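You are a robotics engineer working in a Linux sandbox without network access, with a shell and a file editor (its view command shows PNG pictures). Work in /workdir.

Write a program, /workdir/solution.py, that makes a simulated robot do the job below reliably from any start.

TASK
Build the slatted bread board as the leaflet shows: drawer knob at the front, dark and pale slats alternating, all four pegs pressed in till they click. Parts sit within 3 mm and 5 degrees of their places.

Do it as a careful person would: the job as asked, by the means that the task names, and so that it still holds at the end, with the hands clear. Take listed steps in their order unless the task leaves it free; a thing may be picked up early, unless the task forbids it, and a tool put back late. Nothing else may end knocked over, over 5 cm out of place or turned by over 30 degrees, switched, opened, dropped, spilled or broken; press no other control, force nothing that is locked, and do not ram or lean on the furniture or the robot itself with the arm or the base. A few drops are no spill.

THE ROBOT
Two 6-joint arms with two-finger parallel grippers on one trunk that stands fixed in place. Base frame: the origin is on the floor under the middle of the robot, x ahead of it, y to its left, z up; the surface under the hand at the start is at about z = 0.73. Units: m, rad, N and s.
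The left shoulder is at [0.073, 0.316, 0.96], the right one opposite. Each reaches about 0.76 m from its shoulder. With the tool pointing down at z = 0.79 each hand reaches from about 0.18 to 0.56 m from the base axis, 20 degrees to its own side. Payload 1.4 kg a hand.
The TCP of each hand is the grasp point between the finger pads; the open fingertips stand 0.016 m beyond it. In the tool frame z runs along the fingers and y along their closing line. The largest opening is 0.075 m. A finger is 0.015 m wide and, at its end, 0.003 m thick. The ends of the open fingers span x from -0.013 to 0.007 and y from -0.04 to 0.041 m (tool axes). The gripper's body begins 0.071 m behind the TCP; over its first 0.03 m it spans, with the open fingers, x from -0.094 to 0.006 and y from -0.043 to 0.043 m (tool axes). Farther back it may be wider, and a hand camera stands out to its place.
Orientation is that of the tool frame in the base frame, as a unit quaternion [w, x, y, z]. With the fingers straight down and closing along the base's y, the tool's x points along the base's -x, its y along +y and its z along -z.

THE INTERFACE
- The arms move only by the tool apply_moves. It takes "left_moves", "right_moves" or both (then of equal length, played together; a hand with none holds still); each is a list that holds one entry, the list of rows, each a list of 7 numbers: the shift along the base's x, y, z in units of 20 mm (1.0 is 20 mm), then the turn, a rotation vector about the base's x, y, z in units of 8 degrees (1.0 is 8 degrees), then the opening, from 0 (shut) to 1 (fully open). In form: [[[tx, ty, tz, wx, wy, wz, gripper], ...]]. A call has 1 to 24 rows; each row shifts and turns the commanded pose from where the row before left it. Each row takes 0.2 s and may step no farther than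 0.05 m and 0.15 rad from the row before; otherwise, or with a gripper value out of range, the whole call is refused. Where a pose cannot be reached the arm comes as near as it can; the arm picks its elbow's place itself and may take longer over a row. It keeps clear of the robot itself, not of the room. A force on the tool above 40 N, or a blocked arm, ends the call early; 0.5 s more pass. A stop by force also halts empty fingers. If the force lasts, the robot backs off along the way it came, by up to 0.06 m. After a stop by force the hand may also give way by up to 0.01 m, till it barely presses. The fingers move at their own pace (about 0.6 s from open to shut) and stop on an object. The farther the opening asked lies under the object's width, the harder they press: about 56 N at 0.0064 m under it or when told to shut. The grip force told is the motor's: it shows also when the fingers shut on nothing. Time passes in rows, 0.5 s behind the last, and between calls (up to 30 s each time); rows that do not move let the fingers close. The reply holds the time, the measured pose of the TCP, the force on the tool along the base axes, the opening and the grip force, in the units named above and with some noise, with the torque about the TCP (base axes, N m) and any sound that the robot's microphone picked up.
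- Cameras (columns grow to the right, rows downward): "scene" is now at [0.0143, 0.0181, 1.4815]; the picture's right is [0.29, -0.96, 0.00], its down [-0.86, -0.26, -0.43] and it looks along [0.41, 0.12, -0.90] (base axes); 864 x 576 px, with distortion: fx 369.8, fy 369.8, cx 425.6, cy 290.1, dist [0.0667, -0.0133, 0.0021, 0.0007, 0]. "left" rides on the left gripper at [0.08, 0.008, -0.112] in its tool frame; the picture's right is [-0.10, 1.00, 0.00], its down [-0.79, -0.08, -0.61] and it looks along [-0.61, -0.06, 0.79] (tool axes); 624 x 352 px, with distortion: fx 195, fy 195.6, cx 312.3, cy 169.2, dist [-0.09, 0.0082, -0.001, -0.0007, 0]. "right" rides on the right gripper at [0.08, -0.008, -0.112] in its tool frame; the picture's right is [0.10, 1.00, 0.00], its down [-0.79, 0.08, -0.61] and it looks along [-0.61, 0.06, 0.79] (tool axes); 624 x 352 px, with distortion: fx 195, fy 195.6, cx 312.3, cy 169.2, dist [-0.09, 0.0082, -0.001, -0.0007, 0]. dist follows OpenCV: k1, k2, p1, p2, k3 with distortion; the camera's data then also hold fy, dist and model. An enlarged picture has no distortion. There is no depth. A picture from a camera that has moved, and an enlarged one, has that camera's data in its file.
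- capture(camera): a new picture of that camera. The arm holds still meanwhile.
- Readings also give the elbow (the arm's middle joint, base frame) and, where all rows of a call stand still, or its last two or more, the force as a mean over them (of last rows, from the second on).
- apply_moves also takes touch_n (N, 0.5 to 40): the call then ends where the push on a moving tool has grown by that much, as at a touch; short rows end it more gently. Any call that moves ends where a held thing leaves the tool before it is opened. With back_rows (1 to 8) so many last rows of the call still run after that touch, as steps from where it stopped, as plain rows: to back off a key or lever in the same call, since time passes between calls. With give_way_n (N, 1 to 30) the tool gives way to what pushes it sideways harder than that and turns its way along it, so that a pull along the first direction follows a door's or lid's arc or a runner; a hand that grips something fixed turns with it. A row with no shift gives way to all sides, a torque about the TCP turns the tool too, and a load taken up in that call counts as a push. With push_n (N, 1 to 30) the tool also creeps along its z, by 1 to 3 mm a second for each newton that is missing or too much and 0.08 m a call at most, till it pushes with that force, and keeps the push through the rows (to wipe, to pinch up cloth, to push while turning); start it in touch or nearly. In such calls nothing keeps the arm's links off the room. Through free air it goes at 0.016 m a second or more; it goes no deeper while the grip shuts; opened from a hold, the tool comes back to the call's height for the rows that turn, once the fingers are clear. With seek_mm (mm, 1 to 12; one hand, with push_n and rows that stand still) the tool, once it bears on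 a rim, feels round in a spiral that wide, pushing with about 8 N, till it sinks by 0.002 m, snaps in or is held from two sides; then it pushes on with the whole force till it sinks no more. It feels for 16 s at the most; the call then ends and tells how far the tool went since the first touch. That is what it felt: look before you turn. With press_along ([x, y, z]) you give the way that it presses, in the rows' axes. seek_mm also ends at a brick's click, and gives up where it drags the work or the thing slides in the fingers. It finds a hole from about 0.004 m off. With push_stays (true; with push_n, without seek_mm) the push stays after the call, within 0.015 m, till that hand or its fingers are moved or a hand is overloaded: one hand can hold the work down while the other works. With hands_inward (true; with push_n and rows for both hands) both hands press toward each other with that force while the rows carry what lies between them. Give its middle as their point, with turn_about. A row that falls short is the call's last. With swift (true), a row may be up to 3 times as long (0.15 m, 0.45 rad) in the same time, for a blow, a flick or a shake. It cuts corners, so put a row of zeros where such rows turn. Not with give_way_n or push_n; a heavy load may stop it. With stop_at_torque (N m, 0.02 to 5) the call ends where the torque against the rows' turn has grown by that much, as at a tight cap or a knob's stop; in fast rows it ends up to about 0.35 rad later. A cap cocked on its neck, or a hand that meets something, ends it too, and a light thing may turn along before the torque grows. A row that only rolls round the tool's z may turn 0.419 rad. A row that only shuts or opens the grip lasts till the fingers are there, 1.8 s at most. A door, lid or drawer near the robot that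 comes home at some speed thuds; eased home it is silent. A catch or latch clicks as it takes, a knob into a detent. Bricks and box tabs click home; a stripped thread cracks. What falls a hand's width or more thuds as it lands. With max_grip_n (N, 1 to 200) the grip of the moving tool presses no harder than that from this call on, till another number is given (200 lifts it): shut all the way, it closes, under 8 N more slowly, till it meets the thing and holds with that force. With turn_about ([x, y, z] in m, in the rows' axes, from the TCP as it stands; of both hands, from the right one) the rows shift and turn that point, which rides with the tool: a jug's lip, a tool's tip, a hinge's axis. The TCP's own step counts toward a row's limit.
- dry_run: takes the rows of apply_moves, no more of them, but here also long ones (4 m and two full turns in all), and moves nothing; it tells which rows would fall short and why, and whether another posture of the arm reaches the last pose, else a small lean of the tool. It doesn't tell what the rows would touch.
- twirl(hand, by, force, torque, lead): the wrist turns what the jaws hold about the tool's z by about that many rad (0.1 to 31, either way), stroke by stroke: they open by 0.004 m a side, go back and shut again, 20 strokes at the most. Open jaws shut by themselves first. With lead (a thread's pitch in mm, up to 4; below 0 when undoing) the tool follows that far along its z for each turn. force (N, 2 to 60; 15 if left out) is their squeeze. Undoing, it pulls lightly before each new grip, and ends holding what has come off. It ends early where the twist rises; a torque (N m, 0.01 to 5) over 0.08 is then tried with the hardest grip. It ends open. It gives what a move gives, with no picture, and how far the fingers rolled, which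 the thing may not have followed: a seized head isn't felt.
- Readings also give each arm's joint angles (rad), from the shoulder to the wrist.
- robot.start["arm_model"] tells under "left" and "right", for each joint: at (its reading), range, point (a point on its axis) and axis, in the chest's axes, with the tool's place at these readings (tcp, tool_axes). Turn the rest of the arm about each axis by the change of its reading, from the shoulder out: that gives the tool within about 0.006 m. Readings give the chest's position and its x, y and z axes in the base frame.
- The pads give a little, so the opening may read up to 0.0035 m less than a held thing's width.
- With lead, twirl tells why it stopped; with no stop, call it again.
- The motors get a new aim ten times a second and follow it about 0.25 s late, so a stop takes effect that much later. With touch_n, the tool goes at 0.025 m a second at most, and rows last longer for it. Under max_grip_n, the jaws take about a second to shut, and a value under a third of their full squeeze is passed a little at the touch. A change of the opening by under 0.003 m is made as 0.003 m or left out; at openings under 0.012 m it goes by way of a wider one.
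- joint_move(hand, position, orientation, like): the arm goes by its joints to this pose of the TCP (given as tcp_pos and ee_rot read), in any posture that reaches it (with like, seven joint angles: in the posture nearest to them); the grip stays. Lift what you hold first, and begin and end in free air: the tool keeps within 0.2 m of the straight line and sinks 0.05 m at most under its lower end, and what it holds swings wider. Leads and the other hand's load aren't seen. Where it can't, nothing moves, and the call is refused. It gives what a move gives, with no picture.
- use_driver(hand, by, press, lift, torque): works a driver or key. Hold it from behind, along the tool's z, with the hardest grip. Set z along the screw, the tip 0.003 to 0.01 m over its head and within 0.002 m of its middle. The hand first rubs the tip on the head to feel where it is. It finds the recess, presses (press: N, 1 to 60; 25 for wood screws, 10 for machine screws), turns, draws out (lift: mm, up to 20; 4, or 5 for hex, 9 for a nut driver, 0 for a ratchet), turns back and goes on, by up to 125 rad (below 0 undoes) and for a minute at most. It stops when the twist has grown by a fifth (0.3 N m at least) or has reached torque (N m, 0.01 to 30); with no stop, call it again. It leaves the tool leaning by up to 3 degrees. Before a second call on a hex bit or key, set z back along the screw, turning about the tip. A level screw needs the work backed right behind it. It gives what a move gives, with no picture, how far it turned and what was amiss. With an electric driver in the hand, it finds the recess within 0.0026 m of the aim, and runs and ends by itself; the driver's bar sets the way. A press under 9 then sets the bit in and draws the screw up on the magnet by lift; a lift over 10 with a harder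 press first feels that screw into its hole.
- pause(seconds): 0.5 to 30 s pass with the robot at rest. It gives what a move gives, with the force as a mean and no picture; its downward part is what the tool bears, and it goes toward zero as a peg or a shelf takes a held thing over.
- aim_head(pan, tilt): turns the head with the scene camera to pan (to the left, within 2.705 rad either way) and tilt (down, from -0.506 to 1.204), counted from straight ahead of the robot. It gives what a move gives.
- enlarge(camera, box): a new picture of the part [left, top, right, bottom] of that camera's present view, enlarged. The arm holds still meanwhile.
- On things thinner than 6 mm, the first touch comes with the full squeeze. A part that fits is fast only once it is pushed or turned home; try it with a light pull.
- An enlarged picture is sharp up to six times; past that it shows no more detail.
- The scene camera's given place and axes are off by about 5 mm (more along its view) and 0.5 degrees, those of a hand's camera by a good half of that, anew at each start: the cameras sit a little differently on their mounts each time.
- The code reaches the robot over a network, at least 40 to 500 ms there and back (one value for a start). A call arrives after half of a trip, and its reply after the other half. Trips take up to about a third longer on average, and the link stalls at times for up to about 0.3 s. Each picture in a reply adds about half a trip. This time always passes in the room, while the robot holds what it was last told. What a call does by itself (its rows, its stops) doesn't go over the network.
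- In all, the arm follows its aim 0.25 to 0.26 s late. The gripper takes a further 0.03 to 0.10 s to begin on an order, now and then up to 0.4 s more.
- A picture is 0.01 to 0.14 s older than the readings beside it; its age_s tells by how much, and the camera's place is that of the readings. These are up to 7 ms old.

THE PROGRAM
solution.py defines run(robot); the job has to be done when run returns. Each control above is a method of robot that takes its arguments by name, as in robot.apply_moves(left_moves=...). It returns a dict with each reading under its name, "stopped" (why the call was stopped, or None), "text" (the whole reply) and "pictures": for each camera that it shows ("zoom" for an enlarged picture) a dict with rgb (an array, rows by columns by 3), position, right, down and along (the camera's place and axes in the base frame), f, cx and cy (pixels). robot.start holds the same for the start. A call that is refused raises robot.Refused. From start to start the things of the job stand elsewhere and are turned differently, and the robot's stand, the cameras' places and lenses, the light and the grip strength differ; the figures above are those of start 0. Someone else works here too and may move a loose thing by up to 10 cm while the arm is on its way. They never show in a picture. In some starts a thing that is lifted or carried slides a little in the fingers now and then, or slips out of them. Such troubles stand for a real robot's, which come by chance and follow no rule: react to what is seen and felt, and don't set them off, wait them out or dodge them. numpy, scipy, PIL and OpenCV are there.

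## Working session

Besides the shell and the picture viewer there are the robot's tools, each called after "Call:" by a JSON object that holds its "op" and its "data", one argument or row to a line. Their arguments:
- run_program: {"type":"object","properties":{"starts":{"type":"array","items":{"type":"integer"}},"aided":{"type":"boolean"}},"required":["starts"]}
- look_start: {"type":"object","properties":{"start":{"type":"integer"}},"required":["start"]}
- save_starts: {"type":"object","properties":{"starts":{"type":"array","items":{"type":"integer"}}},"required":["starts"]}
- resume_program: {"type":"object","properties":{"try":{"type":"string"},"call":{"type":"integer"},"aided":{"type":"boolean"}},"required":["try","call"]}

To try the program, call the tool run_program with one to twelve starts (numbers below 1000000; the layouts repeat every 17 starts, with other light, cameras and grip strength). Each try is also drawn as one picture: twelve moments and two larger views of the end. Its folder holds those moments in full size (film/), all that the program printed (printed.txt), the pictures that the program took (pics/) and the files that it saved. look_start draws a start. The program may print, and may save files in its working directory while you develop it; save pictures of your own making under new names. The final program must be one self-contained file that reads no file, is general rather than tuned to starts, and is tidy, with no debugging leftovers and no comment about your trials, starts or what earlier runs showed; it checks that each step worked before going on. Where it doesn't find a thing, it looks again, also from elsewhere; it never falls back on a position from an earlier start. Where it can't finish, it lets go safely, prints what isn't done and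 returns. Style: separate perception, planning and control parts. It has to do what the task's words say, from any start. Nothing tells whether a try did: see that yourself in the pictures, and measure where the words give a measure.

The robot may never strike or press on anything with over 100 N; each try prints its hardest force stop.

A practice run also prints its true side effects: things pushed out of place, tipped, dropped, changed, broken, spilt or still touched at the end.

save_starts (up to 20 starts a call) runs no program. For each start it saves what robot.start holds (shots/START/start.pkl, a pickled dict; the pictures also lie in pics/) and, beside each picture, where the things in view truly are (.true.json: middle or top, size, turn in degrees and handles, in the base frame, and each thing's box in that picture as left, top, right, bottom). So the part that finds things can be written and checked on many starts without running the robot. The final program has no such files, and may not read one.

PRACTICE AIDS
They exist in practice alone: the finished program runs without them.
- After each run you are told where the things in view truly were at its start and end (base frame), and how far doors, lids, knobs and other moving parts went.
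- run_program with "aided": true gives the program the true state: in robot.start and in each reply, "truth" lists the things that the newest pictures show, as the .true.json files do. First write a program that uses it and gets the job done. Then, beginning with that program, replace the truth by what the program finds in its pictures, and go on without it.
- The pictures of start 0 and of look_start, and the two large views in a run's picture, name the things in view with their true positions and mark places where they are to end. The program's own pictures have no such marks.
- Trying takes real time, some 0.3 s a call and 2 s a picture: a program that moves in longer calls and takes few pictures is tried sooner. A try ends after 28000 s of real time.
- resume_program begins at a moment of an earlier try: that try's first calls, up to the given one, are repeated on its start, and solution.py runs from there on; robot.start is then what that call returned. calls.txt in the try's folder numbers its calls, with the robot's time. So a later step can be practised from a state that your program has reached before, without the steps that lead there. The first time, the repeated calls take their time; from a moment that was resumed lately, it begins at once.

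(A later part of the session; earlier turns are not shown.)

```bash
cd /workdir && cat src/60_skills.py
```

```text
# ---------------------------------------------------------------------------
# Control: taking, fitting, sliding and pressing parts
# ---------------------------------------------------------------------------

PARKING = {"left": (0.45, -0.5, 1.45, 1.25, 0, 0), "right": (0, -0.5, 1.45, 1.25, 0, 0)}
TOOL_DOWN = turn(y=np.pi)
CARRIED = spread((0.4, 0.3, 0.8), (0.4, 0.9, 0.4))
PECKS = np.array([(0, 0, 0), (0, 0, 0), (1.6, 0, 0), (-1.6, 0, 0), (0, 1.6, 0), (0, -1.6, 0)]) * MM

# A gate is a rim that a part has to pass, with the way through it and the height under which
# the part is through (both heights in mm over its seat). Each stage gives the place of the
# part's lowest corner (mm across, along and over the rim), how far the part is tipped toward
# that corner (degrees along and across) and how far it is swung about its middle. The corner
# goes in first and slides up to the walls, which then guide the rest.
Gate = namedtuple("Gate", "rim stages through")
END_FIRST = [(0, -2.5, 2, 2.5, 0, 0), (0, -2.5, -6, 2.5, 0, 0), (0, 2.5, -6, 2.5, 0, 0),
             (0, 2.5, -7, 0, 0, 0), (0, 0.5, -11, 0, 0, 0)]
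SIDE_FIRST = [(-3, -4, 3, 4, 0, 0), (-3, -4, -7, 4, 0, 0), (-3, 5, -7, 4, 0, 0),
              (-3, 5, -8, 0, 0, 0), (-3, 1, -14, 0, 0, 0)]
CORNER_FIRST = [(-2.5, -2.5, 1.5, 2, 16, 0), (-2.5, -2.5, -5.5, 2, 16, 0), (-2.5, 3, -5.5, 2, 16, 0),
                (-2.5, 3, -5.5, 0, 16, 0), (3.5, 3, -6, 0, 16, 0), (3.5, 2.5, -6.5, 0, 14, 1.2),
                (3.5, 2.5, -7, 0, 11, -1.2), (3, 2, -7.5, 0, 7, 1.2), (3, 2, -8, 0, 3, -1.2),
                (1, 1, -9, 0, 0, 0), (0, 0, -13.5, 0, 0, 0)]
RIM_FIRST = [(-2.2, 0, 1.5, 0, 14, 0), (-2.2, 0, -3, 0, 14, 0), (3.5, 0, -3, 0, 14, 0),
             (3.5, 2, -3.5, 0, 12, 0), (3.5, -2, -4, 0, 9, 0), (2.5, 1.5, -4.5, 0, 5, 0),
             (1.5, -1, -5, 0, 2, 0), (0, 0, -7.5, 0, 0, 0)]


def straight(depth):
    return [(0, 0, 1.5, 0, 0, 0), (0, 0, -depth, 0, 0, 0)]


PEG_SET = 30
ONTO_DOWELS = Gate(DOWEL_HEIGHT, straight(DOWEL_HEIGHT + 1.5), 2.5)
INTO_NOTCHES = Gate(NOTCH_DEPTH, CORNER_FIRST, 2.3)
GATES = {
    "rail": [ONTO_DOWELS],
    "back": [Gate(RAIL_HEIGHT, END_FIRST, RAIL_HEIGHT - 6.5), ONTO_DOWELS],
    "drawer": [Gate(RAIL_HEIGHT, SIDE_FIRST, RAIL_HEIGHT - 8), Gate(0, straight(2), 4)],
    "dark": [INTO_NOTCHES],
    "pale": [INTO_NOTCHES],
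    "keeper": [Gate(0, straight(1), 4)],
}
THROUGH_KEEPER = Gate(KEEPER_TOP - PEG_SET, RIM_FIRST, KEEPER_TOP - PEG_SET - 3.8)
INTO_HOLDER = Gate(HOLDER_HEIGHT - 12, RIM_FIRST, HOLDER_HEIGHT - 12 - 3.8)

# One gate on a part's way, with the body that has the gate and the part's seat in that body's frame
Leg = namedtuple("Leg", "host seat gate")


def ends_of(part):
    """The middles of the two ends of a part's underside, or a peg's tip, in its own frame."""
    if part.kind == "peg":
        return np.zeros((1, 3))
    low, high = part.shape.bounds
    along = np.abs(GRIPS[part.kind].site[:3, 1]) * (high - low) / 2
    return (low + high) / 2 * (1, 1, 0) + np.array([-along, along])


def miss_of(part, goal):
    """How far a part's ends are from their places at a goal, in the room's axes."""
    return carry(part.T, ends_of(part)) - carry(goal, ends_of(part))


class Skills:
    def __init__(self, hands, table, eyes, planner):
        self.hands, self.table, self.eyes, self.planner = hands, table, eyes, planner
        self.attempt = None

    def travel(self, hand, goal):
        hand.follow(self.planner.route(hand, goal))

    def park(self, hand):
        if not hand.parked:
            self.travel(hand, hand.model.true(hand.model.kinematics.forward(np.array(PARKING[hand.side]))))
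            hand.parked = True

    def engage(self, hand):
        """Clears the other arm away, and trues this one up if that is still to do."""
        for other in self.hands:
            if other is not hand:
                self.park(other)
        if hand.calibrated:
            return
        side = 1 if hand.side == "left" else -1
        x, y, _ = self.table.base.centre
        hand.opening = FULL_OPENING
        for shift, z, yaw in ((0.05, 0.87, 0), (0.1, 0.85, -50)):
            goal = flat_pose(min(x - 0.07, 0.42), y + side * shift, z, side * yaw * DEG) @ TOOL_DOWN
            while hand.model.room(goal) < 0.1:
                goal = shifted(goal, 0.01 * unit(hand.model.kinematics.foot - goal[:3, 3]) * (1, 1, 0))
            self.travel(hand, goal)
            self.eyes.look(hand)
            if not hand.calibrated and self.eyes.find_fingers(hand):
                hand.calibrated = True
                self.eyes.look(hand)

    def withdraw(self, hand):
        """From wherever a step was broken off: puts back what the hand holds, and parks it."""
        if hand.parked:
            return
        hand.command = hand.reading
        if not hand.load and hand.opening == 0 and hand.width > 3 * MM:
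            hand.set_opening(min(hand.width + 6 * MM, FULL_OPENING))
        if hand.frame.T[2, 3] < TABLE_Z + 0.12:
            hand.go(shifted(hand.aim, UP * 35 * MM), 12 * MM)
        if hand.load:
            self.put_down(hand, self.planner.rest_for(hand))
        self.park(hand)

    def release(self, hand):
        """The last resort: lowers the load onto whatever is under it, and lets go."""
        part = hand.load
        if not part:
            return
        others = [b for b in self.table.obstacles() if b is not part]
        points = carry(part.T, SKINS[part.kind])
        drop = (points[:, 2] - heights(others, points[:, :2])).min()
        hand.trace([shifted(hand.aim, UP * -max(drop, 0))])
        self.let_go(hand, None)

    def search(self, kind):
        """Looks over the table from above the mats and the board, till a loose part of a kind is found."""
        table = self.table
        places = [body.centre for body in table.of_kind("mat", "base")]
        for (x, y, _), heading in itertools.product(places, (70, -70)):
            T = flat_pose(min(x, 0.45), y, 0.9, heading * DEG) @ TOOL_DOWN
            hand = max(self.hands, key=lambda h: h.model.room(T))
            if hand.model.room(T) > 0:
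                self.engage(hand)
                self.travel(hand, T)
                self.eyes.search(hand)
                if table.loose(kind):
                    return
        raise Setback("no %s was found" % kind)

    # -- taking -------------------------------------------------------------

    def grip(self, move):
        """Looks at a part from above it, goes down round it and shuts the fingers."""
        hand, part, planner, eyes = move.hand, move.part, self.planner, self.eyes
        self.engage(hand)
        T = planner.rolled(part, move.grasp, move.roll)
        self.attempt = hand, T
        hand.opening = planner.opening_for(part, T, move.width) or move.width + LETTING_GO
        self.travel(hand, shifted(T, UP * HOVER))
        low = part.corners[:, 2].max() + 5 * MM - carry(T, (0, 0, TIP))[2]
        subject = part.chain()[-1]
        level = subject.kind == "peg" or np.abs(subject.T[2, :3]).max() > 0.9999
        for height, shift in ((low, 3), (0, 1)):
            view = eyes.look(hand)
            doubt = leeway(subject, shift, 0.6 * shift) if level else spread(shift, 0.5 * shift)
            if not eyes.find_part(hand, view, subject, doubt, () if level else eyes.tiles):
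                part.misses += 1
                raise Setback("the %s isn't where it was" % part.kind)
            if height:
                eyes.mind_neighbours(hand, view)
            T = planner.rolled(part, move.grasp, move.roll)
            hand.go(shifted(T, UP * height), 12 * MM)
        hand.settle(T, PADS[None, :3, 3], 1.2 * MM, 2)
        hand.set_opening(0.0)
        note("shut", hand.width / MM, offset(T, hand.frame.T) / spread(1, 1))
        if not -3.5 * MM < hand.width - move.width < 2.5 * MM:
            part.misses += 1
            raise Setback("the fingers missed the %s" % part.kind)
        part.misses = 0

    def take(self, move):
        hand, part = move.hand, move.part
        self.grip(move)
        part.ride_on(hand.frame)
        part.local = self.squared(part, move.grasp)
        hand.load, hand.load_width = part, move.width
        start = hand.aim
        free = shifted(start, UP * (32 if part.kind == "peg" else 10) * MM)
        hand.follow([[start, free], [free, shifted(start, UP * HOVER)]], 14 * MM)
        doubt = spread((2, 0.6, 1.2), (1 + abs(move.roll) / 3, 1.2, 0.6))
        self.eyes.find_load(hand, [self.eyes.look(hand)], doubt)

    @staticmethod
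    def squared(part, grasp):
        """A part's pose in the hand once the pads have squared it up."""
        change = offset(PADS, part.local @ grasp @ PADS)
        if part.kind == "peg":
            change[3:] = 0
        return PADS @ nudge(change * (1, 0, 1, 0, 1, 0)) @ inverse(PADS) @ inverse(grasp)

    # -- putting ------------------------------------------------------------

    def bring(self, hand, T, tolerance, tries):
        """Holds the load at a pose in free air."""
        part = hand.load
        hand.settle(T @ inverse(part.local), carry(part.local, ends_of(part)), tolerance, tries)

    def lead(self, hand, poses, step=3 * MM):
        hand.trace([T @ inverse(hand.load.local) for T in poses], step)

    def let_go(self, hand, parent):
        part = hand.load
        part.ride_on(parent)
        hand.load = None
        hand.set_opening(hand.load_width + LETTING_GO)
        rise = max(part.corners[:, 2].max() + 8 * MM - carry(hand.frame.T, (0, 0, TIP))[2], 15 * MM)
        hand.go(shifted(hand.aim, UP * rise), 10 * MM)
        return part

    def put_down(self, hand, rest):
        part = hand.load
        self.attempt = hand, rest @ inverse(part.local)
        if part.kind == "peg" and rest[2, 2] > 0.9:
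            return self.put_in_holder(hand, rest)
        above = shifted(rest, UP * 22 * MM)
        self.travel(hand, above @ inverse(part.local))
        self.eyes.find_load(hand, [self.eyes.look(hand)], CARRIED)
        self.bring(hand, above, 1.5 * MM, 2)
        down = shifted(rest, UP * -2 * MM) @ inverse(part.local)
        hand.play(paced([hand.aim, down], 5 * MM, ease=False), touch_n=10)
        self.let_go(hand, None).put(rest)

    def put_in_holder(self, hand, rest):
        holder = self.table.nearest("holder", rest[:3, 3])
        self.insert(hand, [Leg(holder, pose(UP * 12 * MM, inverse(holder.T) @ rest), INTO_HOLDER)])
        self.let_go(hand, None).put(rest)

    def put_in(self, hand, seat):
        """Fits the load to the board and lets go of it."""
        part, base = hand.load, self.table.base
        self.attempt = hand, base.T @ seat @ inverse(part.local)
        if part.kind == "peg":
            self.set_peg(hand, seat)
        else:
            self.insert(hand, [Leg(base, seat, gate) for gate in GATES[part.kind]])
        self.let_go(hand, base)
        part.local = seat.copy()
        if part.kind == "peg":
            self.eyes.find_depth(part, [self.eyes.look(hand, without=[part])], hand.bodies)

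    def set_peg(self, hand, seat):
        """Leads a peg through the keeper, which lies loose and slides with it, into the rail."""
        keeper = self.table.nearest("keeper", (self.table.base.T @ seat)[:3, 3])
        over_hole = inverse(keeper.local) @ seat
        over_hole[:2, 3] = 0, np.sign(over_hole[1, 3]) * HOLE_Y * MM
        leg = Leg(keeper, over_hole, THROUGH_KEEPER)
        keeper.trusted = False
        try:
            self.insert(hand, [leg], lambda: self.peck(hand, leg, seat))
        finally:
            keeper.trusted = True

    def peck(self, hand, leg, seat):
        """With a peg in the keeper's hole: draws that over the rail's, and dips till the peg sinks.

        The keeper shows where the peg is better than the peg does, since its height is known.
        """
        peg, base, keeper = hand.load, self.table.base, leg.host
        rail_top = (RAIL_TOP - PEG_SET) * MM
        poised = shifted(seat, UP * (rail_top + 3 * MM))
        for aside in PECKS:
            self.bring(hand, base.T @ poised, MM, 2)
            self.sight(hand, keeper, True)
            tip = peg.T[:3, 3]
            miss, ray = (keeper.T @ leg.seat)[:2, 3] - tip[:2], unit(tip - hand.camera.T[:3, 3])
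            rise = ray[2] * (miss @ ray[:2]) / (ray[:2] @ ray[:2] + 0.15)
            note("peck", aside / MM, "hole", (keeper.local @ leg.seat)[:2, 3] / MM - seat[:2, 3] / MM, "peg", miss / MM, rise / MM, "ray", ray[:2] * 10)
            peg.put(shifted(peg.T, np.r_[miss, rise]))
            self.bring(hand, base.T @ shifted(poised, aside), 0.6 * MM, 3)
            self.lead(hand, [base.T @ shifted(poised, aside - UP * 13 * MM)], 2.5 * MM)
            if self.is_below(hand, base.T @ seat, rail_top - 4 * MM):
                self.lead(hand, [base.T @ shifted(seat, UP * -MM)])
                return True
        return False

    def insert(self, hand, legs, finish=lambda: True):
        """Brings the load through its gates to its seat, with a fresh start if it bears on a rim."""
        part, first = hand.load, legs[0]
        for attempt in range(4):
            ways = [self.way_in(hand, leg, attempt if leg is first else 0) for leg in legs]
            self.line_up(hand, first, ways[0])
            if all(self.pass_gate(hand, *pair, attempt) for pair in zip(legs, ways)) and finish():
                return
            height = miss_of(part, first.host.T @ first.seat)[:, 2].min()
            hand.trace([shifted(hand.aim, UP * ((first.gate.rim + 17) * MM - height))], 6 * MM)
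        raise Setback("the %s didn't go in" % part.kind)

    def way_in(self, hand, leg, attempt):
        """The load's poses at the stages of a gate, in the seat's frame.

        The end at the hand's camera goes first. Later attempts take another corner and a wider sweep.
        """
        part, grasp, goal = hand.load, inverse(hand.load.local), leg.host.T @ leg.seat
        stages = np.array(leg.gate.stages, float) * np.r_[np.full(2, 1.4 if attempt > 1 else 1), 1, 1, 1, 1]
        if part.kind == "peg":
            heading = np.arctan2(-grasp[0, 1], grasp[1, 1])
            corners = [(turn(z=heading + k * np.pi / 2), np.array([4 * MM, 0, 0]), 1, 1) for k in (0, 2, 1, 3)]
        else:
            axes = pose(R=GRIPS[part.kind].site)
            half = np.abs(carry(inverse(axes), part.shape.corners)).max(0)
            end = np.sign(carry(inverse(part.T @ axes), hand.camera.T[:3, 3])[1])
            corners = [(axes, half * (side, end, 0), side, end) for side in ((1, -1) if stages[0, 4] else (1,))]
        options = []
        for k, (axes, corner, side, end) in enumerate(corners):
            way = np.array([axes @ pose(corner + np.array([side * across, end * along, leg.gate.rim + up]) * MM)
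                            @ turn(x=-end * pitch * DEG) @ turn(y=side * roll * DEG) @ pose(-corner)
                            @ turn(z=swing * DEG) @ inverse(axes)
                            for across, along, up, pitch, roll, swing in stages])
            room = hand.model.room(goal @ way @ grasp).min()
            fits = room > 0 and self.planner.clear(goal @ way[len(way) // 3] @ grasp, hand.load_width, [part])
            merit = min(room, 0.15) - 0.06 * (k > 1) - 0.03 * (goal @ way[0] @ grasp)[2, 2]
            options.append((fits, merit, way))
        options.sort(key=lambda option: option[:2], reverse=True)
        return options[attempt % max(sum(option[0] for option in options), 1)][2]

    def line_up(self, hand, leg, way):
        """Holds the load over its first gate and measures both from there."""
        part = hand.load
        T = shifted(leg.host.T @ leg.seat @ way[0], UP * 14 * MM)
        if np.linalg.norm(offset(part.T, T)[:3]) < 40 * MM and miss_of(part, T)[:, 2].min() > -5 * MM and (
                np.linalg.norm(offset(part.T, T)[3:]) < 35 * DEG):
            hand.go(T @ inverse(part.local), 15 * MM)
        else:
            self.travel(hand, T @ inverse(part.local))
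        self.sight(hand, leg.host, False)

    def sight(self, hand, host, close):
        """Measures the load, and what it is to go into."""
        part, box = hand.load, WIDE_VIEW
        if close:
            ends = carry(part.T, ends_of(part))
            near = ends[np.linalg.norm(ends - hand.camera.T[:3, 3], axis=1).argmin()]
            if part.kind == "drawer":
                near = near + part.T[:3, :3] @ (0, -0.08, 0)
            around = np.array(list(itertools.product((-0.02, 0.02), (-0.02, 0.02), (-0.015, 0.015))))
            box = self.eyes.close_box(hand, np.vstack([near + around, hand.frame.T[:3, 3]]))
        view = self.eyes.look(hand, box)
        for body in host.chain()[::-1]:
            doubt = leeway(body, 0.7, 0.15) if close and body.trusted else leeway(body, 2, 0.5)
            if not self.eyes.find_part(hand, view, body, doubt):
                raise Setback("the %s isn't where it was" % body.kind)
        views = [view] + self.eyes.second_view(hand)
        if not self.eyes.find_load(hand, views, CARRIED * (2 if part.kind == "peg" else 1)):
            raise Setback("the %s has shifted in the fingers" % part.kind)

    def pass_gate(self, hand, leg, way, attempt):
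        """Leads the load through a gate; at a plain one it also feels about for the opening."""
        part, (host, seat, gate) = hand.load, leg
        self.bring(hand, shifted(host.T @ seat @ way[0], UP * 2.5 * MM), 1.2 * MM, 2)
        self.sight(hand, host, True)
        way = host.T @ seat @ way
        self.bring(hand, way[0], 0.6 * MM, 3)
        note("aimed", miss_of(part, way[0]) / MM)
        self.lead(hand, way[1:], 2.5 * MM)
        through = (gate.through + 0.3 * attempt) * MM
        if self.is_below(hand, host.T @ seat, through):
            return True
        if len(way) > 2 or not gate.rim:
            return False
        touching = shifted(way[0], UP * -4.5 * MM)
        middle = carry(touching, ends_of(part)).mean(0)
        self.lead(hand, [pose(middle + radius * np.array([np.cos(a), np.sin(a), 0]))
                         @ turn(z=radius / 0.15 * np.sin(2.5 * a)) @ pose(-middle) @ touching
                         for a, radius in zip(np.arange(36) * np.pi / 3, np.linspace(1.5, 4.5, 36) * MM)]
                  + [touching, way[-1]], 5 * MM)
        return self.is_below(hand, host.T @ seat, through)

    def is_below(self, hand, goal, height):
        """Whether the load is seen to have sunk to some height over a goal.

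        The soft arm's readings hide much of a blockage, and a bar pivots between the pads:
        so it is judged by a picture, and near the grip.
        """
        part = hand.load
        note("felt", miss_of(part, goal) / MM)
        self.eyes.look(hand, bent=True)
        points = np.zeros((1, 3))
        if part.kind != "peg":
            along, gripped = GRIPS[part.kind].site[:3, 1], (inverse(part.local) @ PADS)[:3, 3]
            points = np.array([gripped - 0.04 * along, gripped + 0.04 * along, points[0]])
        miss = carry(part.T, points) - carry(goal, points)
        note("gate", height / MM, miss / MM)
        return miss[:, 2].max() < height and np.linalg.norm(miss[:, :2], axis=1).max() < 8 * MM

    # -- sliding and pressing -------------------------------------------------

    def slide(self, move, body, goal, tolerance):
        """Grips a part and slides the body that it belongs to over what it rests on.

        It goes in short steps, each led by as much as the soft arm trailed in the one before.
        """
        hand = move.hand
        self.grip(move)
        start, hold = body.T, inverse(body.T) @ hand.frame.T
        way = offset(start, goal)
        count = int(np.linalg.norm(way[:2]) / (12 * MM) + abs(way[5]) / (5 * DEG)) + 1
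        for k in range(1, count + 9):
            lag = hand.aim[:3, 3] - hand.frame.T[:3, 3]
            twist = hand.aim @ inverse(hand.frame.T)
            if np.linalg.norm(lag) > 40 * MM or np.linalg.norm(rotvec(twist)) > 20 * DEG:
                raise Setback("the %s doesn't slide" % body.kind)
            T = between(start, goal, min(k / count, 1)) @ hold
            lag[2] = np.clip(lag[2], -10 * MM, -3 * MM)
            hand.trace([pose(T[:3, 3] + lag, twist @ T)], 6 * MM)
            now = hand.frame.T @ inverse(hold)
            body.put(flat_pose(*now[:2, 3], start[2, 3], yaw_of(now)))
            miss = offset(goal, body.T)
            note("slid", offset(goal, now) / spread(1, 1), lag / MM, rotvec(twist) / DEG)
            if k >= count and np.linalg.norm(miss[:2]) + 0.1 * abs(miss[5]) < tolerance:
                break
        hand.trace([shifted(body.T @ hold, UP * -MM)])
        hand.set_opening(move.width + 2 * LETTING_GO)
        hand.go(shifted(hand.aim, UP * HOVER), 15 * MM)

    def press(self, peg):
        """Presses a peg's head with the shut fingertips till it clicks; tells if it did."""
        base = self.table.base
        hand, T = self.planner.press_for(peg)
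        self.attempt = hand, T
        self.engage(hand)
        hold = inverse(peg.T) @ T
        hand.opening = 0.0
        self.travel(hand, shifted(T, UP * 25 * MM))
        for height in (8 * MM, 2 * MM):
            view = self.eyes.look(hand)
            self.eyes.find_part(hand, view, base, leeway(base, 2, 0.5))
            if self.eyes.find_depth(peg, [view], hand.bodies) < 0.4:
                raise Setback("a peg isn't where it was")
            hand.settle(shifted(peg.T @ hold, UP * height), FINGERTIP[None], 0.8 * MM, 3)
        start, clicked = hand.frame.T, False
        note("press", hand.side, angle_between(-T[:3, 2], UP) / DEG, peg.local[2, 3] / MM)
        for force in (6, 10, 14, 18, 22, 26, 30):
            hand.play([None] * 10, push_n=force, press_along=[0, 0, -1])
            note("pressed", force, carry(inverse(base.T) @ hand.frame.T, FINGERTIP) / MM,
                 offset(start, hand.frame.T)[3:] / DEG, hand.reply[hand.side + "_wrist_force"])
            clicked = "click" in hand.reply["text"]
            if clicked:
                break
        hand.go(shifted(start, UP * 15 * MM), 10 * MM)
        self.eyes.find_depth(peg, [self.eyes.look(hand, without=[peg])], hand.bodies)
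        return clicked
```

```bash
cd /workdir && cat src/70_job.py dev/tail.py dev/short.py dev/ed.py
```

```text
# ---------------------------------------------------------------------------
# The job
# ---------------------------------------------------------------------------

# seats: the poses, in the base's frame, in which a part may be left at this place
Place = namedtuple("Place", "name kind seats")


def place(name, kind, xyz, yaws):
    return Place(name, kind, np.array([flat_pose(*np.array(xyz) * MM, yaw * DEG) for yaw in yaws]))


SIDES = (("right", 1), ("left", -1))
STEPS = [
    [place(side + " rail", "rail", (s * RAIL_X, 0, BASE_TOP), [90 + 90 * s]) for side, s in SIDES],
    [place("back rail", "back", (0, BACK_Y, BASE_TOP), (90, -90))],
    [place("drawer", "drawer", (0, -0.4, BASE_TOP), [0])],
    [place("dark slat %d" % (k + 4), "dark", (0, k * NOTCH_PITCH, SLAT_Z), (90, -90)) for k in (3, 1, -1, -3)],
    [place("pale slat %d" % (k + 4), "pale", (0, k * NOTCH_PITCH, SLAT_Z), (90, -90)) for k in (2, 0, -2)],
    [place(side + " keeper", "keeper", (s * RAIL_X, 0, RAIL_TOP), (0, 180)) for side, s in SIDES],
    [place("%s %s peg" % (end, side), "peg", (s * RAIL_X, e * HOLE_Y, PEG_SET), range(0, 360, 10))
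     for end, e in (("back", 1), ("front", -1)) for side, s in SIDES],
]
SLIDING = {"drawer": 2.0 * MM, "keeper": 3.5 * MM}  # parts that nothing locates, and how far off they may lie
HEAD_AIMS = ((0.15, 1.1), (0.0, 1.0), (0.35, 1.0), (0.15, 1.2))
PATIENCE, MOST_SETBACKS = 7, 40


def note(*words):
    pass


class Job:
    def __init__(self, robot):
        self.robot = robot
        self.hands = [Hand(robot, side) for side in ("left", "right")]
        self.table = Table()
        self.eyes = Eyes(robot, self.hands, self.table)
        self.planner = Planner(self.hands, self.table)
        self.skills = Skills(self.hands, self.table, self.eyes, self.planner)
        self.head_aims, self.trouble = itertools.cycle(HEAD_AIMS), None
        self.done, self.checked, self.clicked = {}, set(), set()

    def open_places(self, step):
        return [spot for spot in step if spot.name not in self.done]

    # -- keeping track --------------------------------------------------------

    def take_stock(self):
        """Clears the hands away and brings the model of the table up to date."""
        for hand in self.hands:
            self.skills.withdraw(hand)
        if self.table.base is None:
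            self.eyes.aim_head(*next(self.head_aims))
            if not self.eyes.first_survey():
                raise Setback("the mats or the base weren't found")
            return
        if not self.eyes.view_table(whole=True):
            raise Setback("the board wasn't found")
        self.check_parts()
        self.eyes.survey()
        for spot in next(filter(None, map(self.open_places, STEPS)), ()):
            self.recognise(spot)

    def inspect(self):
        for hand in self.hands:
            self.skills.park(hand)
        self.skills.attempt = None
        if not (self.eyes.view_table(whole=False) and self.check_parts()):
            raise Setback("a part isn't in its place")

    def check_parts(self):
        """Measures the parts that are new or could have moved; those out of place count as loose again."""
        all_well = True
        for spot in itertools.chain(*STEPS):
            part = self.done.get(spot.name)
            if part is None or (spot.name in self.checked and part.kind not in ("peg", *SLIDING)):
                continue
            if self.is_seated(part, spot):
                self.checked.add(spot.name)
                continue
            all_well = False
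            del self.done[spot.name]
            self.checked.discard(spot.name)
            self.clicked.discard(spot.name)
            part.ride_on(None)
        return all_well

    def is_seated(self, part, spot):
        known = spot.name in self.checked
        if part.kind == "peg":
            share = self.eyes.find_depth(part, self.eyes.tiles)
            return share > (0.25 if known else 0.45) and part.local[2, 3] < (RAIL_TOP - 4) * MM
        before = part.local
        share = self.eyes.stray_of(part)
        if share < 0.5:
            part.local = before
            return known and share > 0.25
        seat, miss = self.nearest_seat(part, spot)
        if part.kind not in SLIDING and miss < 2.5 * MM:
            part.local = seat.copy()
        return miss < SLIDING.get(part.kind, 2.5 * MM)

    def nearest_seat(self, part, spot):
        """The seat that a part is nearest to, and how far its ends are off along any of the base's axes."""
        base = self.table.base.T
        misses = [np.abs(miss_of(part, base @ seat) @ base[:3, :3]).max() for seat in spot.seats]
        return spot.seats[np.argmin(misses)], min(misses)

    def recognise(self, spot):
        """A part that was lost on its way may have come to sit in its place."""
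        table = self.table
        if spot.kind == "peg" and len(table.of_kind("peg")) < KIT["peg"]:
            peg = Body("peg", spot.seats[0], table.base)
            table.bodies.append(peg)
            if self.eyes.find_depth(peg, self.eyes.tiles) < 0.55:
                table.bodies.remove(peg)
            elif peg.local[2, 3] < (RAIL_TOP - 4) * MM:
                self.done[spot.name] = peg
            else:
                peg.ride_on(None)
        for part in table.loose(spot.kind) if spot.kind != "peg" else ():
            if self.nearest_seat(part, spot)[1] < 1.8 * MM:
                part.ride_on(table.base)
                self.done[spot.name] = part

    # -- building ---------------------------------------------------------------

    def parts_for(self, spots):
        """The loose parts to choose from; one that lies on the board has to be cleared first."""
        table, kind = self.table, spots[0].kind
        if not table.loose(kind):
            self.skills.search(kind)
        parts = sorted(table.loose(kind), key=lambda b: b.centre[0])
        astray = [b for b in parts if footprint_has(table.base, b.centre, 10 * MM)]
        there = (table.base.T @ spots[0].seats[0])[:3, 3]
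        return [min(astray, key=lambda b: np.linalg.norm(b.centre - there))] if astray else parts

    def fill(self, spots):
        """Takes a part to one of these places, or to where it can be taken better."""
        table, planner, skills = self.table, self.planner, self.skills
        parts = self.parts_for(spots)
        if spots[0].kind in SLIDING and self.slide_home(parts[0], spots[0]):
            return
        options = [(planner.move_for(parts, table.base.T @ s.seats), s) for s in spots]
        options = [option for option in options if option[0]]
        if not options:
            raise Setback("no way was found to fit the " + spots[0].name)
        move, spot = max(options, key=lambda option: option[0].cost)
        hand, part = move.hand, move.part
        note("MOVE", spot.name, hand.side, move.cost, move.roll, move.rest is not None, "w", move.width / MM, "p", angle_between(-move.grasp[:3, 2], UP) / DEG)
        skills.take(move)
        goals = table.base.T @ spot.seats if move.rest is None else move.rest[None]
        k = planner.goal_for(hand, goals)
        if k is None:
            skills.put_down(hand, planner.rest_for(hand))
        elif move.rest is not None:
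            skills.put_down(hand, move.rest)
        else:
            skills.put_in(hand, spot.seats[k])
            self.done[spot.name] = part

    def slide_home(self, part, spot):
        """Slides a part that lies flat close by its place; tells if it is such a one."""
        goal = self.table.base.T @ self.nearest_seat(part, spot)[0]
        near = (np.abs(offset(goal, part.T)) < spread((20, 40, 2), (1.5, 1.5, 12))).all()
        move = near and self.planner.direct(part, goal[None])
        if move:
            note("SLIDE", spot.name, offset(goal, part.T) / spread(1, 1))
            self.skills.slide(move, part, goal, 1.2 * MM)
            part.ride_on(self.table.base)
            self.done[spot.name] = part
        return bool(move)

    def draw_board_near(self):
        """Slides the board toward the robot, by a rail, till both arms can work on all of it."""
        table, base = self.table, self.table.base
        mats = table.of_kind("mat")
        front = min(mat.corners[:, 0].min() for mat in mats)
        heading = np.mean([yaw_of(mat.T) for mat in mats])
        middle = np.mean([mat.T[:2, 3] for mat in mats], 0)
        x = max(0.39, front + 0.085)
        goal = flat_pose(x, middle[1] + (x - middle[0]) * np.tan(heading), TABLE_Z, heading - np.pi / 2)
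        way = offset(base.T, goal)
        if abs(way[1]) < 15 * MM and abs(way[5]) < 7 * DEG:
            return
        moves = (self.planner.direct(rail, (goal @ rail.local)[None], TOWING_GRASPS)
                 for rail in table.of_kind("rail"))
        move = min(filter(None, moves), key=lambda m: m.cost, default=None)
        if move:
            note("DRAG", move.hand.side, move.cost, way / spread(1, 1))
            self.checked.clear()
            self.skills.slide(move, base, goal, 9 * MM)
            self.inspect()

    def build(self):
        for number, step in enumerate(STEPS):
            if all(spot.name in self.checked for spot in step):
                continue
            if number == 1 and self.open_places(step):
                self.draw_board_near()
            for _ in range(3 * len(step)):
                spots = self.open_places(step)
                if spots:
                    self.fill(spots if number == 0 else spots[:1])
            if self.open_places(step):
                raise Setback("a part couldn't be brought to its place")
            self.inspect()
        for spot in STEPS[-1]:
            if spot.name not in self.clicked and self.skills.press(self.done[spot.name]):
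                self.clicked.add(spot.name)
        self.inspect()
        if len(self.clicked) < len(STEPS[-1]):
            raise Setback("a peg didn't click")

    def work(self):
        """Builds on till the board is done, or setbacks come with no progress between them."""
        best, in_a_row = 0, 0
        for _ in range(MOST_SETBACKS):
            try:
                self.take_stock()
                self.build()
                return True
            except (Setback, self.robot.Refused) as setback:
                note("SETBACK", setback)
                self.trouble = setback
            if self.skills.attempt:
                hand, T = self.skills.attempt
                hand.mishaps.append(T)
                self.skills.attempt = None
            progress = len(self.done) + len(self.checked) + len(self.clicked)
            best, in_a_row = max(best, progress), 1 if progress > best else in_a_row + 1
            if in_a_row == PATIENCE:
                break
        return False

    def give_up(self):
        for hand in self.hands:
            for step in (self.skills.withdraw, self.skills.release, self.skills.withdraw):
                try:
                    step(hand)
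                except (Setback, self.robot.Refused):
                    continue
        left = [spot.name for spot in itertools.chain(*STEPS) if spot.name not in self.checked]
        left += ["pressing the " + spot.name for spot in STEPS[-1] if spot.name not in self.clicked]
        print("Stopped, because %s. Not done: %s." % (self.trouble, ", ".join(left) or "the last check"))


def run(robot):
    job = Job(robot)
    if job.work():
        print("The bread board is built, and all four pegs have clicked.")
    else:
        job.give_up()


# ======================= development only =======================
import pickle, time, traceback
np.set_printoptions(precision=1, suppress=True, linewidth=200)
LIMIT = 4200; _T0 = time.time(); _LOG = []; _NOTES = open("notes.txt", "w"); _CLOCK = [0.0]


def note(*words):
    text = " ".join("%.2f" % w if isinstance(w, float) else str(np.array(w).ravel()) if isinstance(w, (np.ndarray, list, tuple)) else str(w) for w in words)
    _NOTES.write("%d %.0f %s\n" % (len(_LOG), _CLOCK[0], text)); _NOTES.flush()


class Recorder:
    def __init__(self, robot):
        self.robot, self.start, self.Refused = robot, robot.start, robot.Refused

    def __getattr__(self, name):
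        def call(**kw):
            if time.time() - _T0 > LIMIT: raise RuntimeError('dev time limit')
            reply = getattr(self.robot, name)(**kw)
            _LOG.append((name, kw, reply)); _CLOCK[0] = reply.get("time_s", _CLOCK[0])
            if reply.get("stopped"): note("STOP", reply["stopped"][:90])
            if "click" in reply["text"] or "thud" in reply["text"] or "sound" in reply["text"]: note("SOUND", {k: v for k, v in reply.items() if "sound" in k or "hear" in k}, [l[:120] for l in reply["text"].split("\n") if "click" in l or "thud" in l or "sound" in l])
            return reply
        return call


def run(robot):
    rec = Recorder(robot); t0 = time.time(); job = None
    try:
        job = Job(rec)
        DEV(job)
    except Exception:
        note(traceback.format_exc()); print(traceback.format_exc()[-200:])
    finally:
        pickle.dump((robot.start, _LOG), open("log.pkl", "wb"))
        print("done", len(job.done), "clicked", len(job.clicked), "real %.0f" % (time.time() - t0))


def DEV(job):
    if not job.work(): job.give_up()

PATIENCE = 4


# short practice: rails, drag, keepers, pegs, pressing
del STEPS[1:5]
PATIENCE = 5
LIMIT = 2700
def sub(f,a,b):
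    f='/workdir/src/'+f; s=open(f).read(); assert s.count(a)==1,(f,a,s.count(a)); open(f,'w').write(s.replace(a,b))
def cut(f,a,b,new):
    """replace from the start of a up to the start of b (None: end of file)"""
    f='/workdir/src/'+f; s=open(f).read(); assert s.count(a)==1,(f,a,s.count(a)); i=s.index(a); j=len(s) if b is None else s.index(b,i+1)
    open(f,'w').write(s[:i]+new+s[j:])
```

```bash
cd /workdir && cat src/20_fit.py
```

```text
# ---------------------------------------------------------------------------
# Perception: fitting edge models to pictures
# ---------------------------------------------------------------------------

class Frame:
    """A pose that rides on a parent frame, or on the room if it has none."""

    def __init__(self, local, parent=None):
        self.local, self.parent = local.copy(), parent

    @property
    def T(self):
        return self.local if self.parent is None else self.parent.T @ self.local

    def put(self, T):
        self.local = T.copy() if self.parent is None else inverse(self.parent.T) @ T

    def ride_on(self, parent):
        T = self.T
        self.parent = parent
        self.put(T)

    def chain(self):
        return [self] + (self.parent.chain() if self.parent else [])


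PROBE_GRID = np.array(list(itertools.product((0, 0.5, 1), np.linspace(0, 1, 7), (0, 1))))


class Body(Frame):
    """A thing with a shape. Only a trusted body serves to find other things' places."""

    def __init__(self, kind, local, parent=None, shape=None, trusted=True):
        super().__init__(local, parent)
        self.kind, self.trusted, self.misses = kind, trusted, 0
        self.shape = shape or SHAPES[kind]

    @property
    def corners(self):
        return carry(self.T, self.shape.corners)

    @property
    def probes(self):
        """A coarse grid of points through the body."""
        low, high = self.shape.bounds
        return carry(self.T, low + (high - low) * PROBE_GRID)

    @property
    def centre(self):
        return carry(self.T, np.mean(self.shape.bounds, 0))


def camera_pose(picture):
    u, _, vt = np.linalg.svd(np.c_[picture["right"], picture["down"], picture["along"]])
    return pose(picture["position"], u @ vt)


class View:
    """An undistorted picture and the frame of the camera that took it."""

    def __init__(self, picture, frame):
        self.frame, self.rgb = frame, picture["rgb"]
        self.image = cv2.GaussianBlur(self.rgb.astype(np.float32), (0, 0), 0.7)
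        self.f = float(picture["f"])
        self.middle = np.array([picture["cx"], picture["cy"]], float)
        self.size = np.array(self.rgb.shape[1::-1])

    def project(self, points):
        local = carry(inverse(self.frame.T), points)
        depth = local[..., 2]
        return local[..., :2] / np.maximum(depth, 1e-3)[..., None] * self.f + self.middle, depth

    def shows(self, points, margin=3):
        uv, depth = self.project(points)
        return (depth > 0.02) & ((uv > margin) & (uv < self.size - 1 - margin)).all(-1)

    def rays(self, uv):
        """Directions through pixels, scaled to unit depth."""
        return np.c_[(uv - self.middle) / self.f, np.ones(len(uv))] @ self.frame.T[:3, :3].T

    def sample(self, uv):
        uv = uv.astype(np.float32)
        return cv2.remap(self.image, uv[..., 0], uv[..., 1], cv2.INTER_LINEAR,
                         borderMode=cv2.BORDER_REPLICATE)


def cast(origin, rays, bodies):
    """Depth, shaded colour and body number (-1: table) that each ray meets first."""
    depth = np.where(rays[:, 2] < -1e-3, (TABLE_Z - origin[2]) / np.minimum(rays[:, 2], -1e-3), 9.0)
    colour = np.tile(np.array(COLOURS["table"], float), (len(rays), 1))
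    owner = np.full(len(rays), -1)
    for number, body in enumerate(bodies):
        T = body.T
        start, local = (origin - T[:3, 3]) @ T[:3, :3], rays @ T[:3, :3]
        reciprocal = 1 / np.where(np.abs(local) < 1e-9, 1e-9, local)

        def through(low, high, among):
            a, b = (low - start) * reciprocal[among], (high - start) * reciprocal[among]
            enter, leave = np.minimum(a, b).max(1), np.maximum(a, b).min(1)
            return among[(enter <= leave) & (leave > 0) & (enter < depth[among])]

        near = through(*body.shape.bounds, np.arange(len(rays)))
        for planes, albedo, low, high in body.shape.solids if len(near) else ():
            some = through(low, high, near)
            if not len(some):
                continue
            slope = local[some] @ planes[:, :3].T
            slope[np.abs(slope) < 1e-9] = 1e-9
            t = -(planes[:, :3] @ start + planes[:, 3]) / slope
            entries = np.where(slope < 0, t, -np.inf)
            enter, leave = entries.max(1), np.where(slope > 0, t, np.inf).min(1)
            hit = (enter <= leave) & (enter > 0) & (enter < depth[some])
            rise = planes[entries.argmax(1)[hit], :3] @ T[2, :3]
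            some = some[hit]
            depth[some], owner[some] = enter[hit], number
            colour[some] = albedo * (0.62 + 0.38 * rise)[:, None]
    return depth, colour, owner


def outline_points(view, body, gap):
    """Points about gap pixels apart on all edges of a body, with tangents, in its frame."""
    shape, to_camera = body.shape, inverse(view.frame.T) @ body.T
    eye = inverse(to_camera)[:3, 3]
    lines = list(shape.lines)
    for foot, top, radius in shape.tubes:
        axis = unit(top - foot)
        toward = (eye - foot) - axis * ((eye - foot) @ axis)
        sine = radius / max(np.linalg.norm(toward), 1e-6)
        for side in (-1, 1) if sine < 0.9 else ():
            out = unit(toward) * sine + side * np.sqrt(1 - sine ** 2) * np.cross(axis, unit(toward))
            lines.append((foot + out * radius, top + out * radius))
    points, tangents = [], []
    if lines:
        ends = np.array(lines)
        seen = carry(to_camera, ends)
        scale = view.f / np.maximum(seen[..., 2].mean(1), 0.08)
        along = ends[:, 1] - ends[:, 0]
        counts = np.clip(np.linalg.norm(along, axis=1) * scale / gap, 1, 60).astype(int)
        line = np.repeat(np.arange(len(lines)), counts)
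        part = (np.concatenate([np.arange(n) for n in counts]) + 0.5) / counts[line]
        points.append(ends[line, 0] + part[:, None] * along[line])
        tangents.append(unit(along)[line])
    for centre, across, radius in shape.rings:
        size = radius * view.f / max(carry(to_camera, centre)[2], 0.05)
        if size > 2.5:
            count = int(np.clip(9 * size / gap, 8, 28))
            a = np.arange(count) * 2 * np.pi / count
            points.append(centre + radius * np.c_[np.cos(a), np.sin(a)] @ across.T)
            tangents.append(np.c_[-np.sin(a), np.cos(a)] @ across.T)
    if not points:
        return np.zeros((0, 3)), np.zeros((0, 3))
    return np.vstack(points), np.vstack(tangents)


CONTRAST = np.array([[0.33, 0.34, 0.33], [1.1, 0.0, -1.1], [-0.8, 1.6, -0.8]])
RECESS_SHADE = 0.3


class Edges:
    """The model edges that a view should show, and how strong an edge the
    picture has at each distance up to reach pixels from them."""

    def __init__(self, view, bodies, measured, reach, gap):
        self.view, self.reach, self.bodies = view, reach, bodies
        local, heading, world, ahead, owner = [], [], [], [], []
        for body in measured:
            points, tangents = outline_points(view, body, gap)
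            local.append(points)
            heading.append(tangents)
            world.append(carry(body.T, points))
            ahead.append(carry(body.T, points + 1e-4 * tangents))
            owner.append(np.full(len(points), bodies.index(body)))
        local, heading, world, ahead, owner = map(np.concatenate, (local, heading, world, ahead, owner))
        uv, depth = view.project(world)
        along = view.project(ahead)[0] - uv
        steep = np.linalg.norm(along, axis=1) < 0.25e-4 * view.f / np.maximum(depth, 1e-3)
        keep = view.shows(world) & ~steep
        local, heading, owner, uv, depth = (x[keep] for x in (local, heading, owner, uv, depth))
        normal = unit(along[keep]) @ np.array([[0.0, 1.0], [-1.0, 0.0]])

        sides = np.vstack([uv + k * normal for k in (-2.2, -0.5, 0.5, 2.2)])
        met, colour, met_owner = cast(view.frame.T[:3, 3], view.rays(sides), bodies)
        met, met_owner = met.reshape(4, -1), met_owner.reshape(4, -1)
        shade = np.log(colour + 12).reshape(4, -1, 3) @ CONTRAST.T
        built = np.array([b.kind != "mat" for b in bodies] + [False])[met_owner]
        shade[..., 0] -= RECESS_SHADE * (built & (met > depth + 5 * MM))
        step, wide_step = shade[2] - shade[1], shade[3] - shade[0]
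        slack = 0.7 * MM + 3 * depth / view.f
        on_it = ((met_owner[1:3] == owner) & (np.abs(met[1:3] - depth) < 3 * slack)).any(0)
        hiding = np.array([b.kind == "robot" for b in bodies] + [False])[met_owner].any(0)
        keep = (on_it & (met[1:3].min(0) > depth - 3 * slack) & ~hiding
                & (np.linalg.norm(step, axis=1) > 0.1)
                & (np.linalg.norm(wide_step - step, axis=1) < 0.6 * np.linalg.norm(step, axis=1)))
        self.local, self.heading, self.owner = local[keep], heading[keep], owner[keep]
        self.uv, self.normal, self.depth = uv[keep], normal[keep], depth[keep]
        self.noise = np.hypot(0.5, 0.2 * MM * view.f / self.depth)
        self.strength = self._profiles(step[keep])

    def _profiles(self, step):
        if not len(step):
            return np.zeros((0, 2 * self.reach + 1))
        distances = np.arange(-self.reach - 3, self.reach + 4)
        rgb = self.view.sample(self.uv[:, None] + distances[:, None] * self.normal[:, None])
        change = np.gradient(rgb, axis=1) / (gaussian_filter1d(rgb, 4, axis=1) + 12) @ CONTRAST.T
        wanted = unit(step * (0.7, 1, 1))
        agreeing = np.einsum("ntc,nc->nt", change, wanted)
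        purity = agreeing / (np.linalg.norm(change, axis=2) + 1e-6)
        size = np.minimum(np.linalg.norm(step, axis=1), 0.8)[:, None]
        strength = np.maximum(agreeing, 0) * np.clip(purity / 0.6, 0, 1) / (0.2 * size)
        return strength[:, 3:-3]

    def peaks(self, count=4):
        """Distances and weights of the strongest edges across each model point."""
        s = self.strength
        before, here, after = s[:, :-2], s[:, 1:-1], s[:, 2:]
        height = np.where((here > before) & (here >= after) & (here > 0.15), here, 0)
        best = np.argsort(-height, axis=1)[:, :count]
        before, here, after, height = (np.take_along_axis(x, best, 1)
                                       for x in (before, here, after, height))
        fine = 0.5 * (after - before) / np.maximum(2 * here - before - after, 1e-6)
        return best + 1 - self.reach + np.clip(fine, -0.5, 0.5), np.tanh(1.5 * height)

    def linearise(self, frames):
        """How far the points have moved across their edges, and the derivative by the frames."""
        poses = np.array([b.T for b in self.bodies])[self.owner]
        world = np.einsum("nij,nj->ni", poses[:, :3, :3], self.local) + poses[:, :3, 3]
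        uv, depth = self.view.project(world)
        moved = ((uv - self.uv) * self.normal).sum(1)
        slope = np.c_[self.normal * self.view.f, -((uv - self.view.middle) * self.normal).sum(1)]
        slope = (slope / np.maximum(depth, 0.02)[:, None]) @ self.view.frame.T[:3, :3].T
        jacobian = np.zeros((len(world), 6 * len(frames)))
        for k, frame in enumerate(frames):
            sign = np.array([frame in b.chain() for b in self.bodies], float)[self.owner]
            sign -= frame in self.view.frame.chain()
            some = np.flatnonzero(sign)
            T, pull = frame.T, slope[some] * sign[some, None]
            jacobian[some, 6 * k:6 * k + 3] = pull @ T[:3, :3]
            jacobian[some, 6 * k + 3:6 * k + 6] = np.cross(world[some] - T[:3, 3], pull) @ T[:3, :3]
        return moved, jacobian


class Fit:
    """Moves the free frames till the bodies' edges lie on those of the pictures.

    free maps each frame to the spread of its present pose, which is its prior.
    """

    def __init__(self, views, bodies, free, measured=None):
        self.views, self.bodies, self.frames = views, list(bodies), list(free)
        self.measured = list(measured or [b for b in bodies if b.trusted])
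        self.priors = [f.local.copy() for f in self.frames]
        self.sigma = np.concatenate([free[f] for f in self.frames] or [[]])
        self.covariance = np.diag(self.sigma ** 2)
        self.edges = []

    def measure(self, reach, gap):
        """reach is the search distance in metres at the depth of the measured bodies."""
        self.edges = []
        for view in self.views:
            shown = [b for b in self.measured if view.shows(b.probes).any()]
            if shown:
                depth = max(np.median([view.project(b.centre)[1] for b in shown]), 0.1)
                pixels = int(np.clip(reach * view.f / depth, 5, 70))
                self.edges.append(Edges(view, self.bodies, shown, pixels, gap))

    def apply(self, change):
        for frame, six in zip(self.frames, change.reshape(-1, 6)):
            frame.local = frame.local @ nudge(six)

    def strayed(self):
        return np.concatenate([offset(p, f.local) for p, f in zip(self.priors, self.frames)])

    def undo(self):
        for frame, prior in zip(self.frames, self.priors):
            frame.local = prior.copy()

    def search(self, reach, tries=1500):
        """Tries poses drawn from the priors, narrowing down on the best."""
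        self.measure(reach, 16)
        random = np.random.default_rng(0)
        jacobians = [e.linearise(self.frames)[1].astype(np.float32) for e in self.edges]
        start = self.strayed()
        draws = random.normal(size=(tries, len(self.sigma))) * self.sigma - start
        draws[0] = 0
        for blur in (0.12, 0.07, 0.04, 0.02):
            score = -0.5 * (((draws + start) / self.sigma) ** 2).sum(1)
            for e, jacobian in zip(self.edges, jacobians):
                width = max(blur * e.reach, 1.0)
                soft = gaussian_filter1d(np.tanh(1.5 * e.strength), width, axis=1, mode="constant")
                soft = np.pad(np.tanh(soft * (0.6 + 0.8 * width)), ((0, 0), (1, 1)))
                at = np.rint(jacobian @ draws.T.astype(np.float32)).astype(int) + e.reach + 1
                score += np.take_along_axis(soft, np.clip(at, 0, 2 * e.reach + 2), 1).sum(0)
            best = draws[np.argsort(-score)[:tries // 40]]
            parents = best[random.integers(len(best), size=(3, tries))]
            draws = (parents[0] + 0.5 * (parents[1] - parents[2])
                     + random.normal(size=draws.shape) * self.sigma * blur)
            draws[:len(best)] = best
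        self.apply(best[0])
        return self

    def refine(self, *reaches):
        for reach in reaches:
            self.measure(reach, 7 if reach < 2 * MM else 12)
            peaks = [e.peaks() for e in self.edges]
            for narrowing in (0.6, 0.45, 0.3, 0.2, 0.12, 0.08):
                normal = np.diag(self.sigma ** -2.0)
                pull = -self.strayed() / self.sigma ** 2
                for e, (distance, weight) in zip(self.edges, peaks):
                    moved, jacobian = e.linearise(self.frames)
                    width = np.maximum(narrowing * e.reach, 1.6 * e.noise)[:, None]
                    miss = distance - moved[:, None]
                    like = weight * np.exp(-0.5 * (miss / width) ** 2)
                    total = like.sum(1)
                    miss = (like * miss).sum(1) / np.maximum(total, 1e-9)
                    weighted = jacobian.T * (total / (total + 0.25) / (2.5 * e.noise) ** 2)
                    normal += weighted @ jacobian
                    pull += weighted @ miss
                self.covariance = np.linalg.inv(normal)
                self.apply(self.covariance @ pull)
        return self

    def support(self, chosen=lambda edges: edges.owner >= 0):
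        """The share of the visible edge points that the pictures bear out, and their count."""
        good = count = 0
        for e in self.edges:
            distance, weight = e.peaks()
            miss = np.abs(distance - e.linearise([])[0][:, None])
            found = ((miss < 2.2 * e.noise[:, None]) & (weight > 0.3)).any(1)[chosen(e)]
            good, count = good + found.sum(), count + len(found)
        return good / max(count, 1), count

    def quality(self, part):
        """The support for one part; a bar's ends have to be right as well as its sides."""
        share, count = self.support()
        if part.kind not in ("base", "peg"):
            axis = 0 if part.kind == "drawer" else 1
            end = part.shape.bounds[1][axis] - 20 * MM
            ends, seen = self.support(
                lambda e: (np.abs(e.local[:, axis]) > end) & (np.abs(e.heading[:, axis]) < 0.7))
            share = min(share, ends + 0.15) if seen > 2 else share
        return share if count >= 10 else 0.0
```

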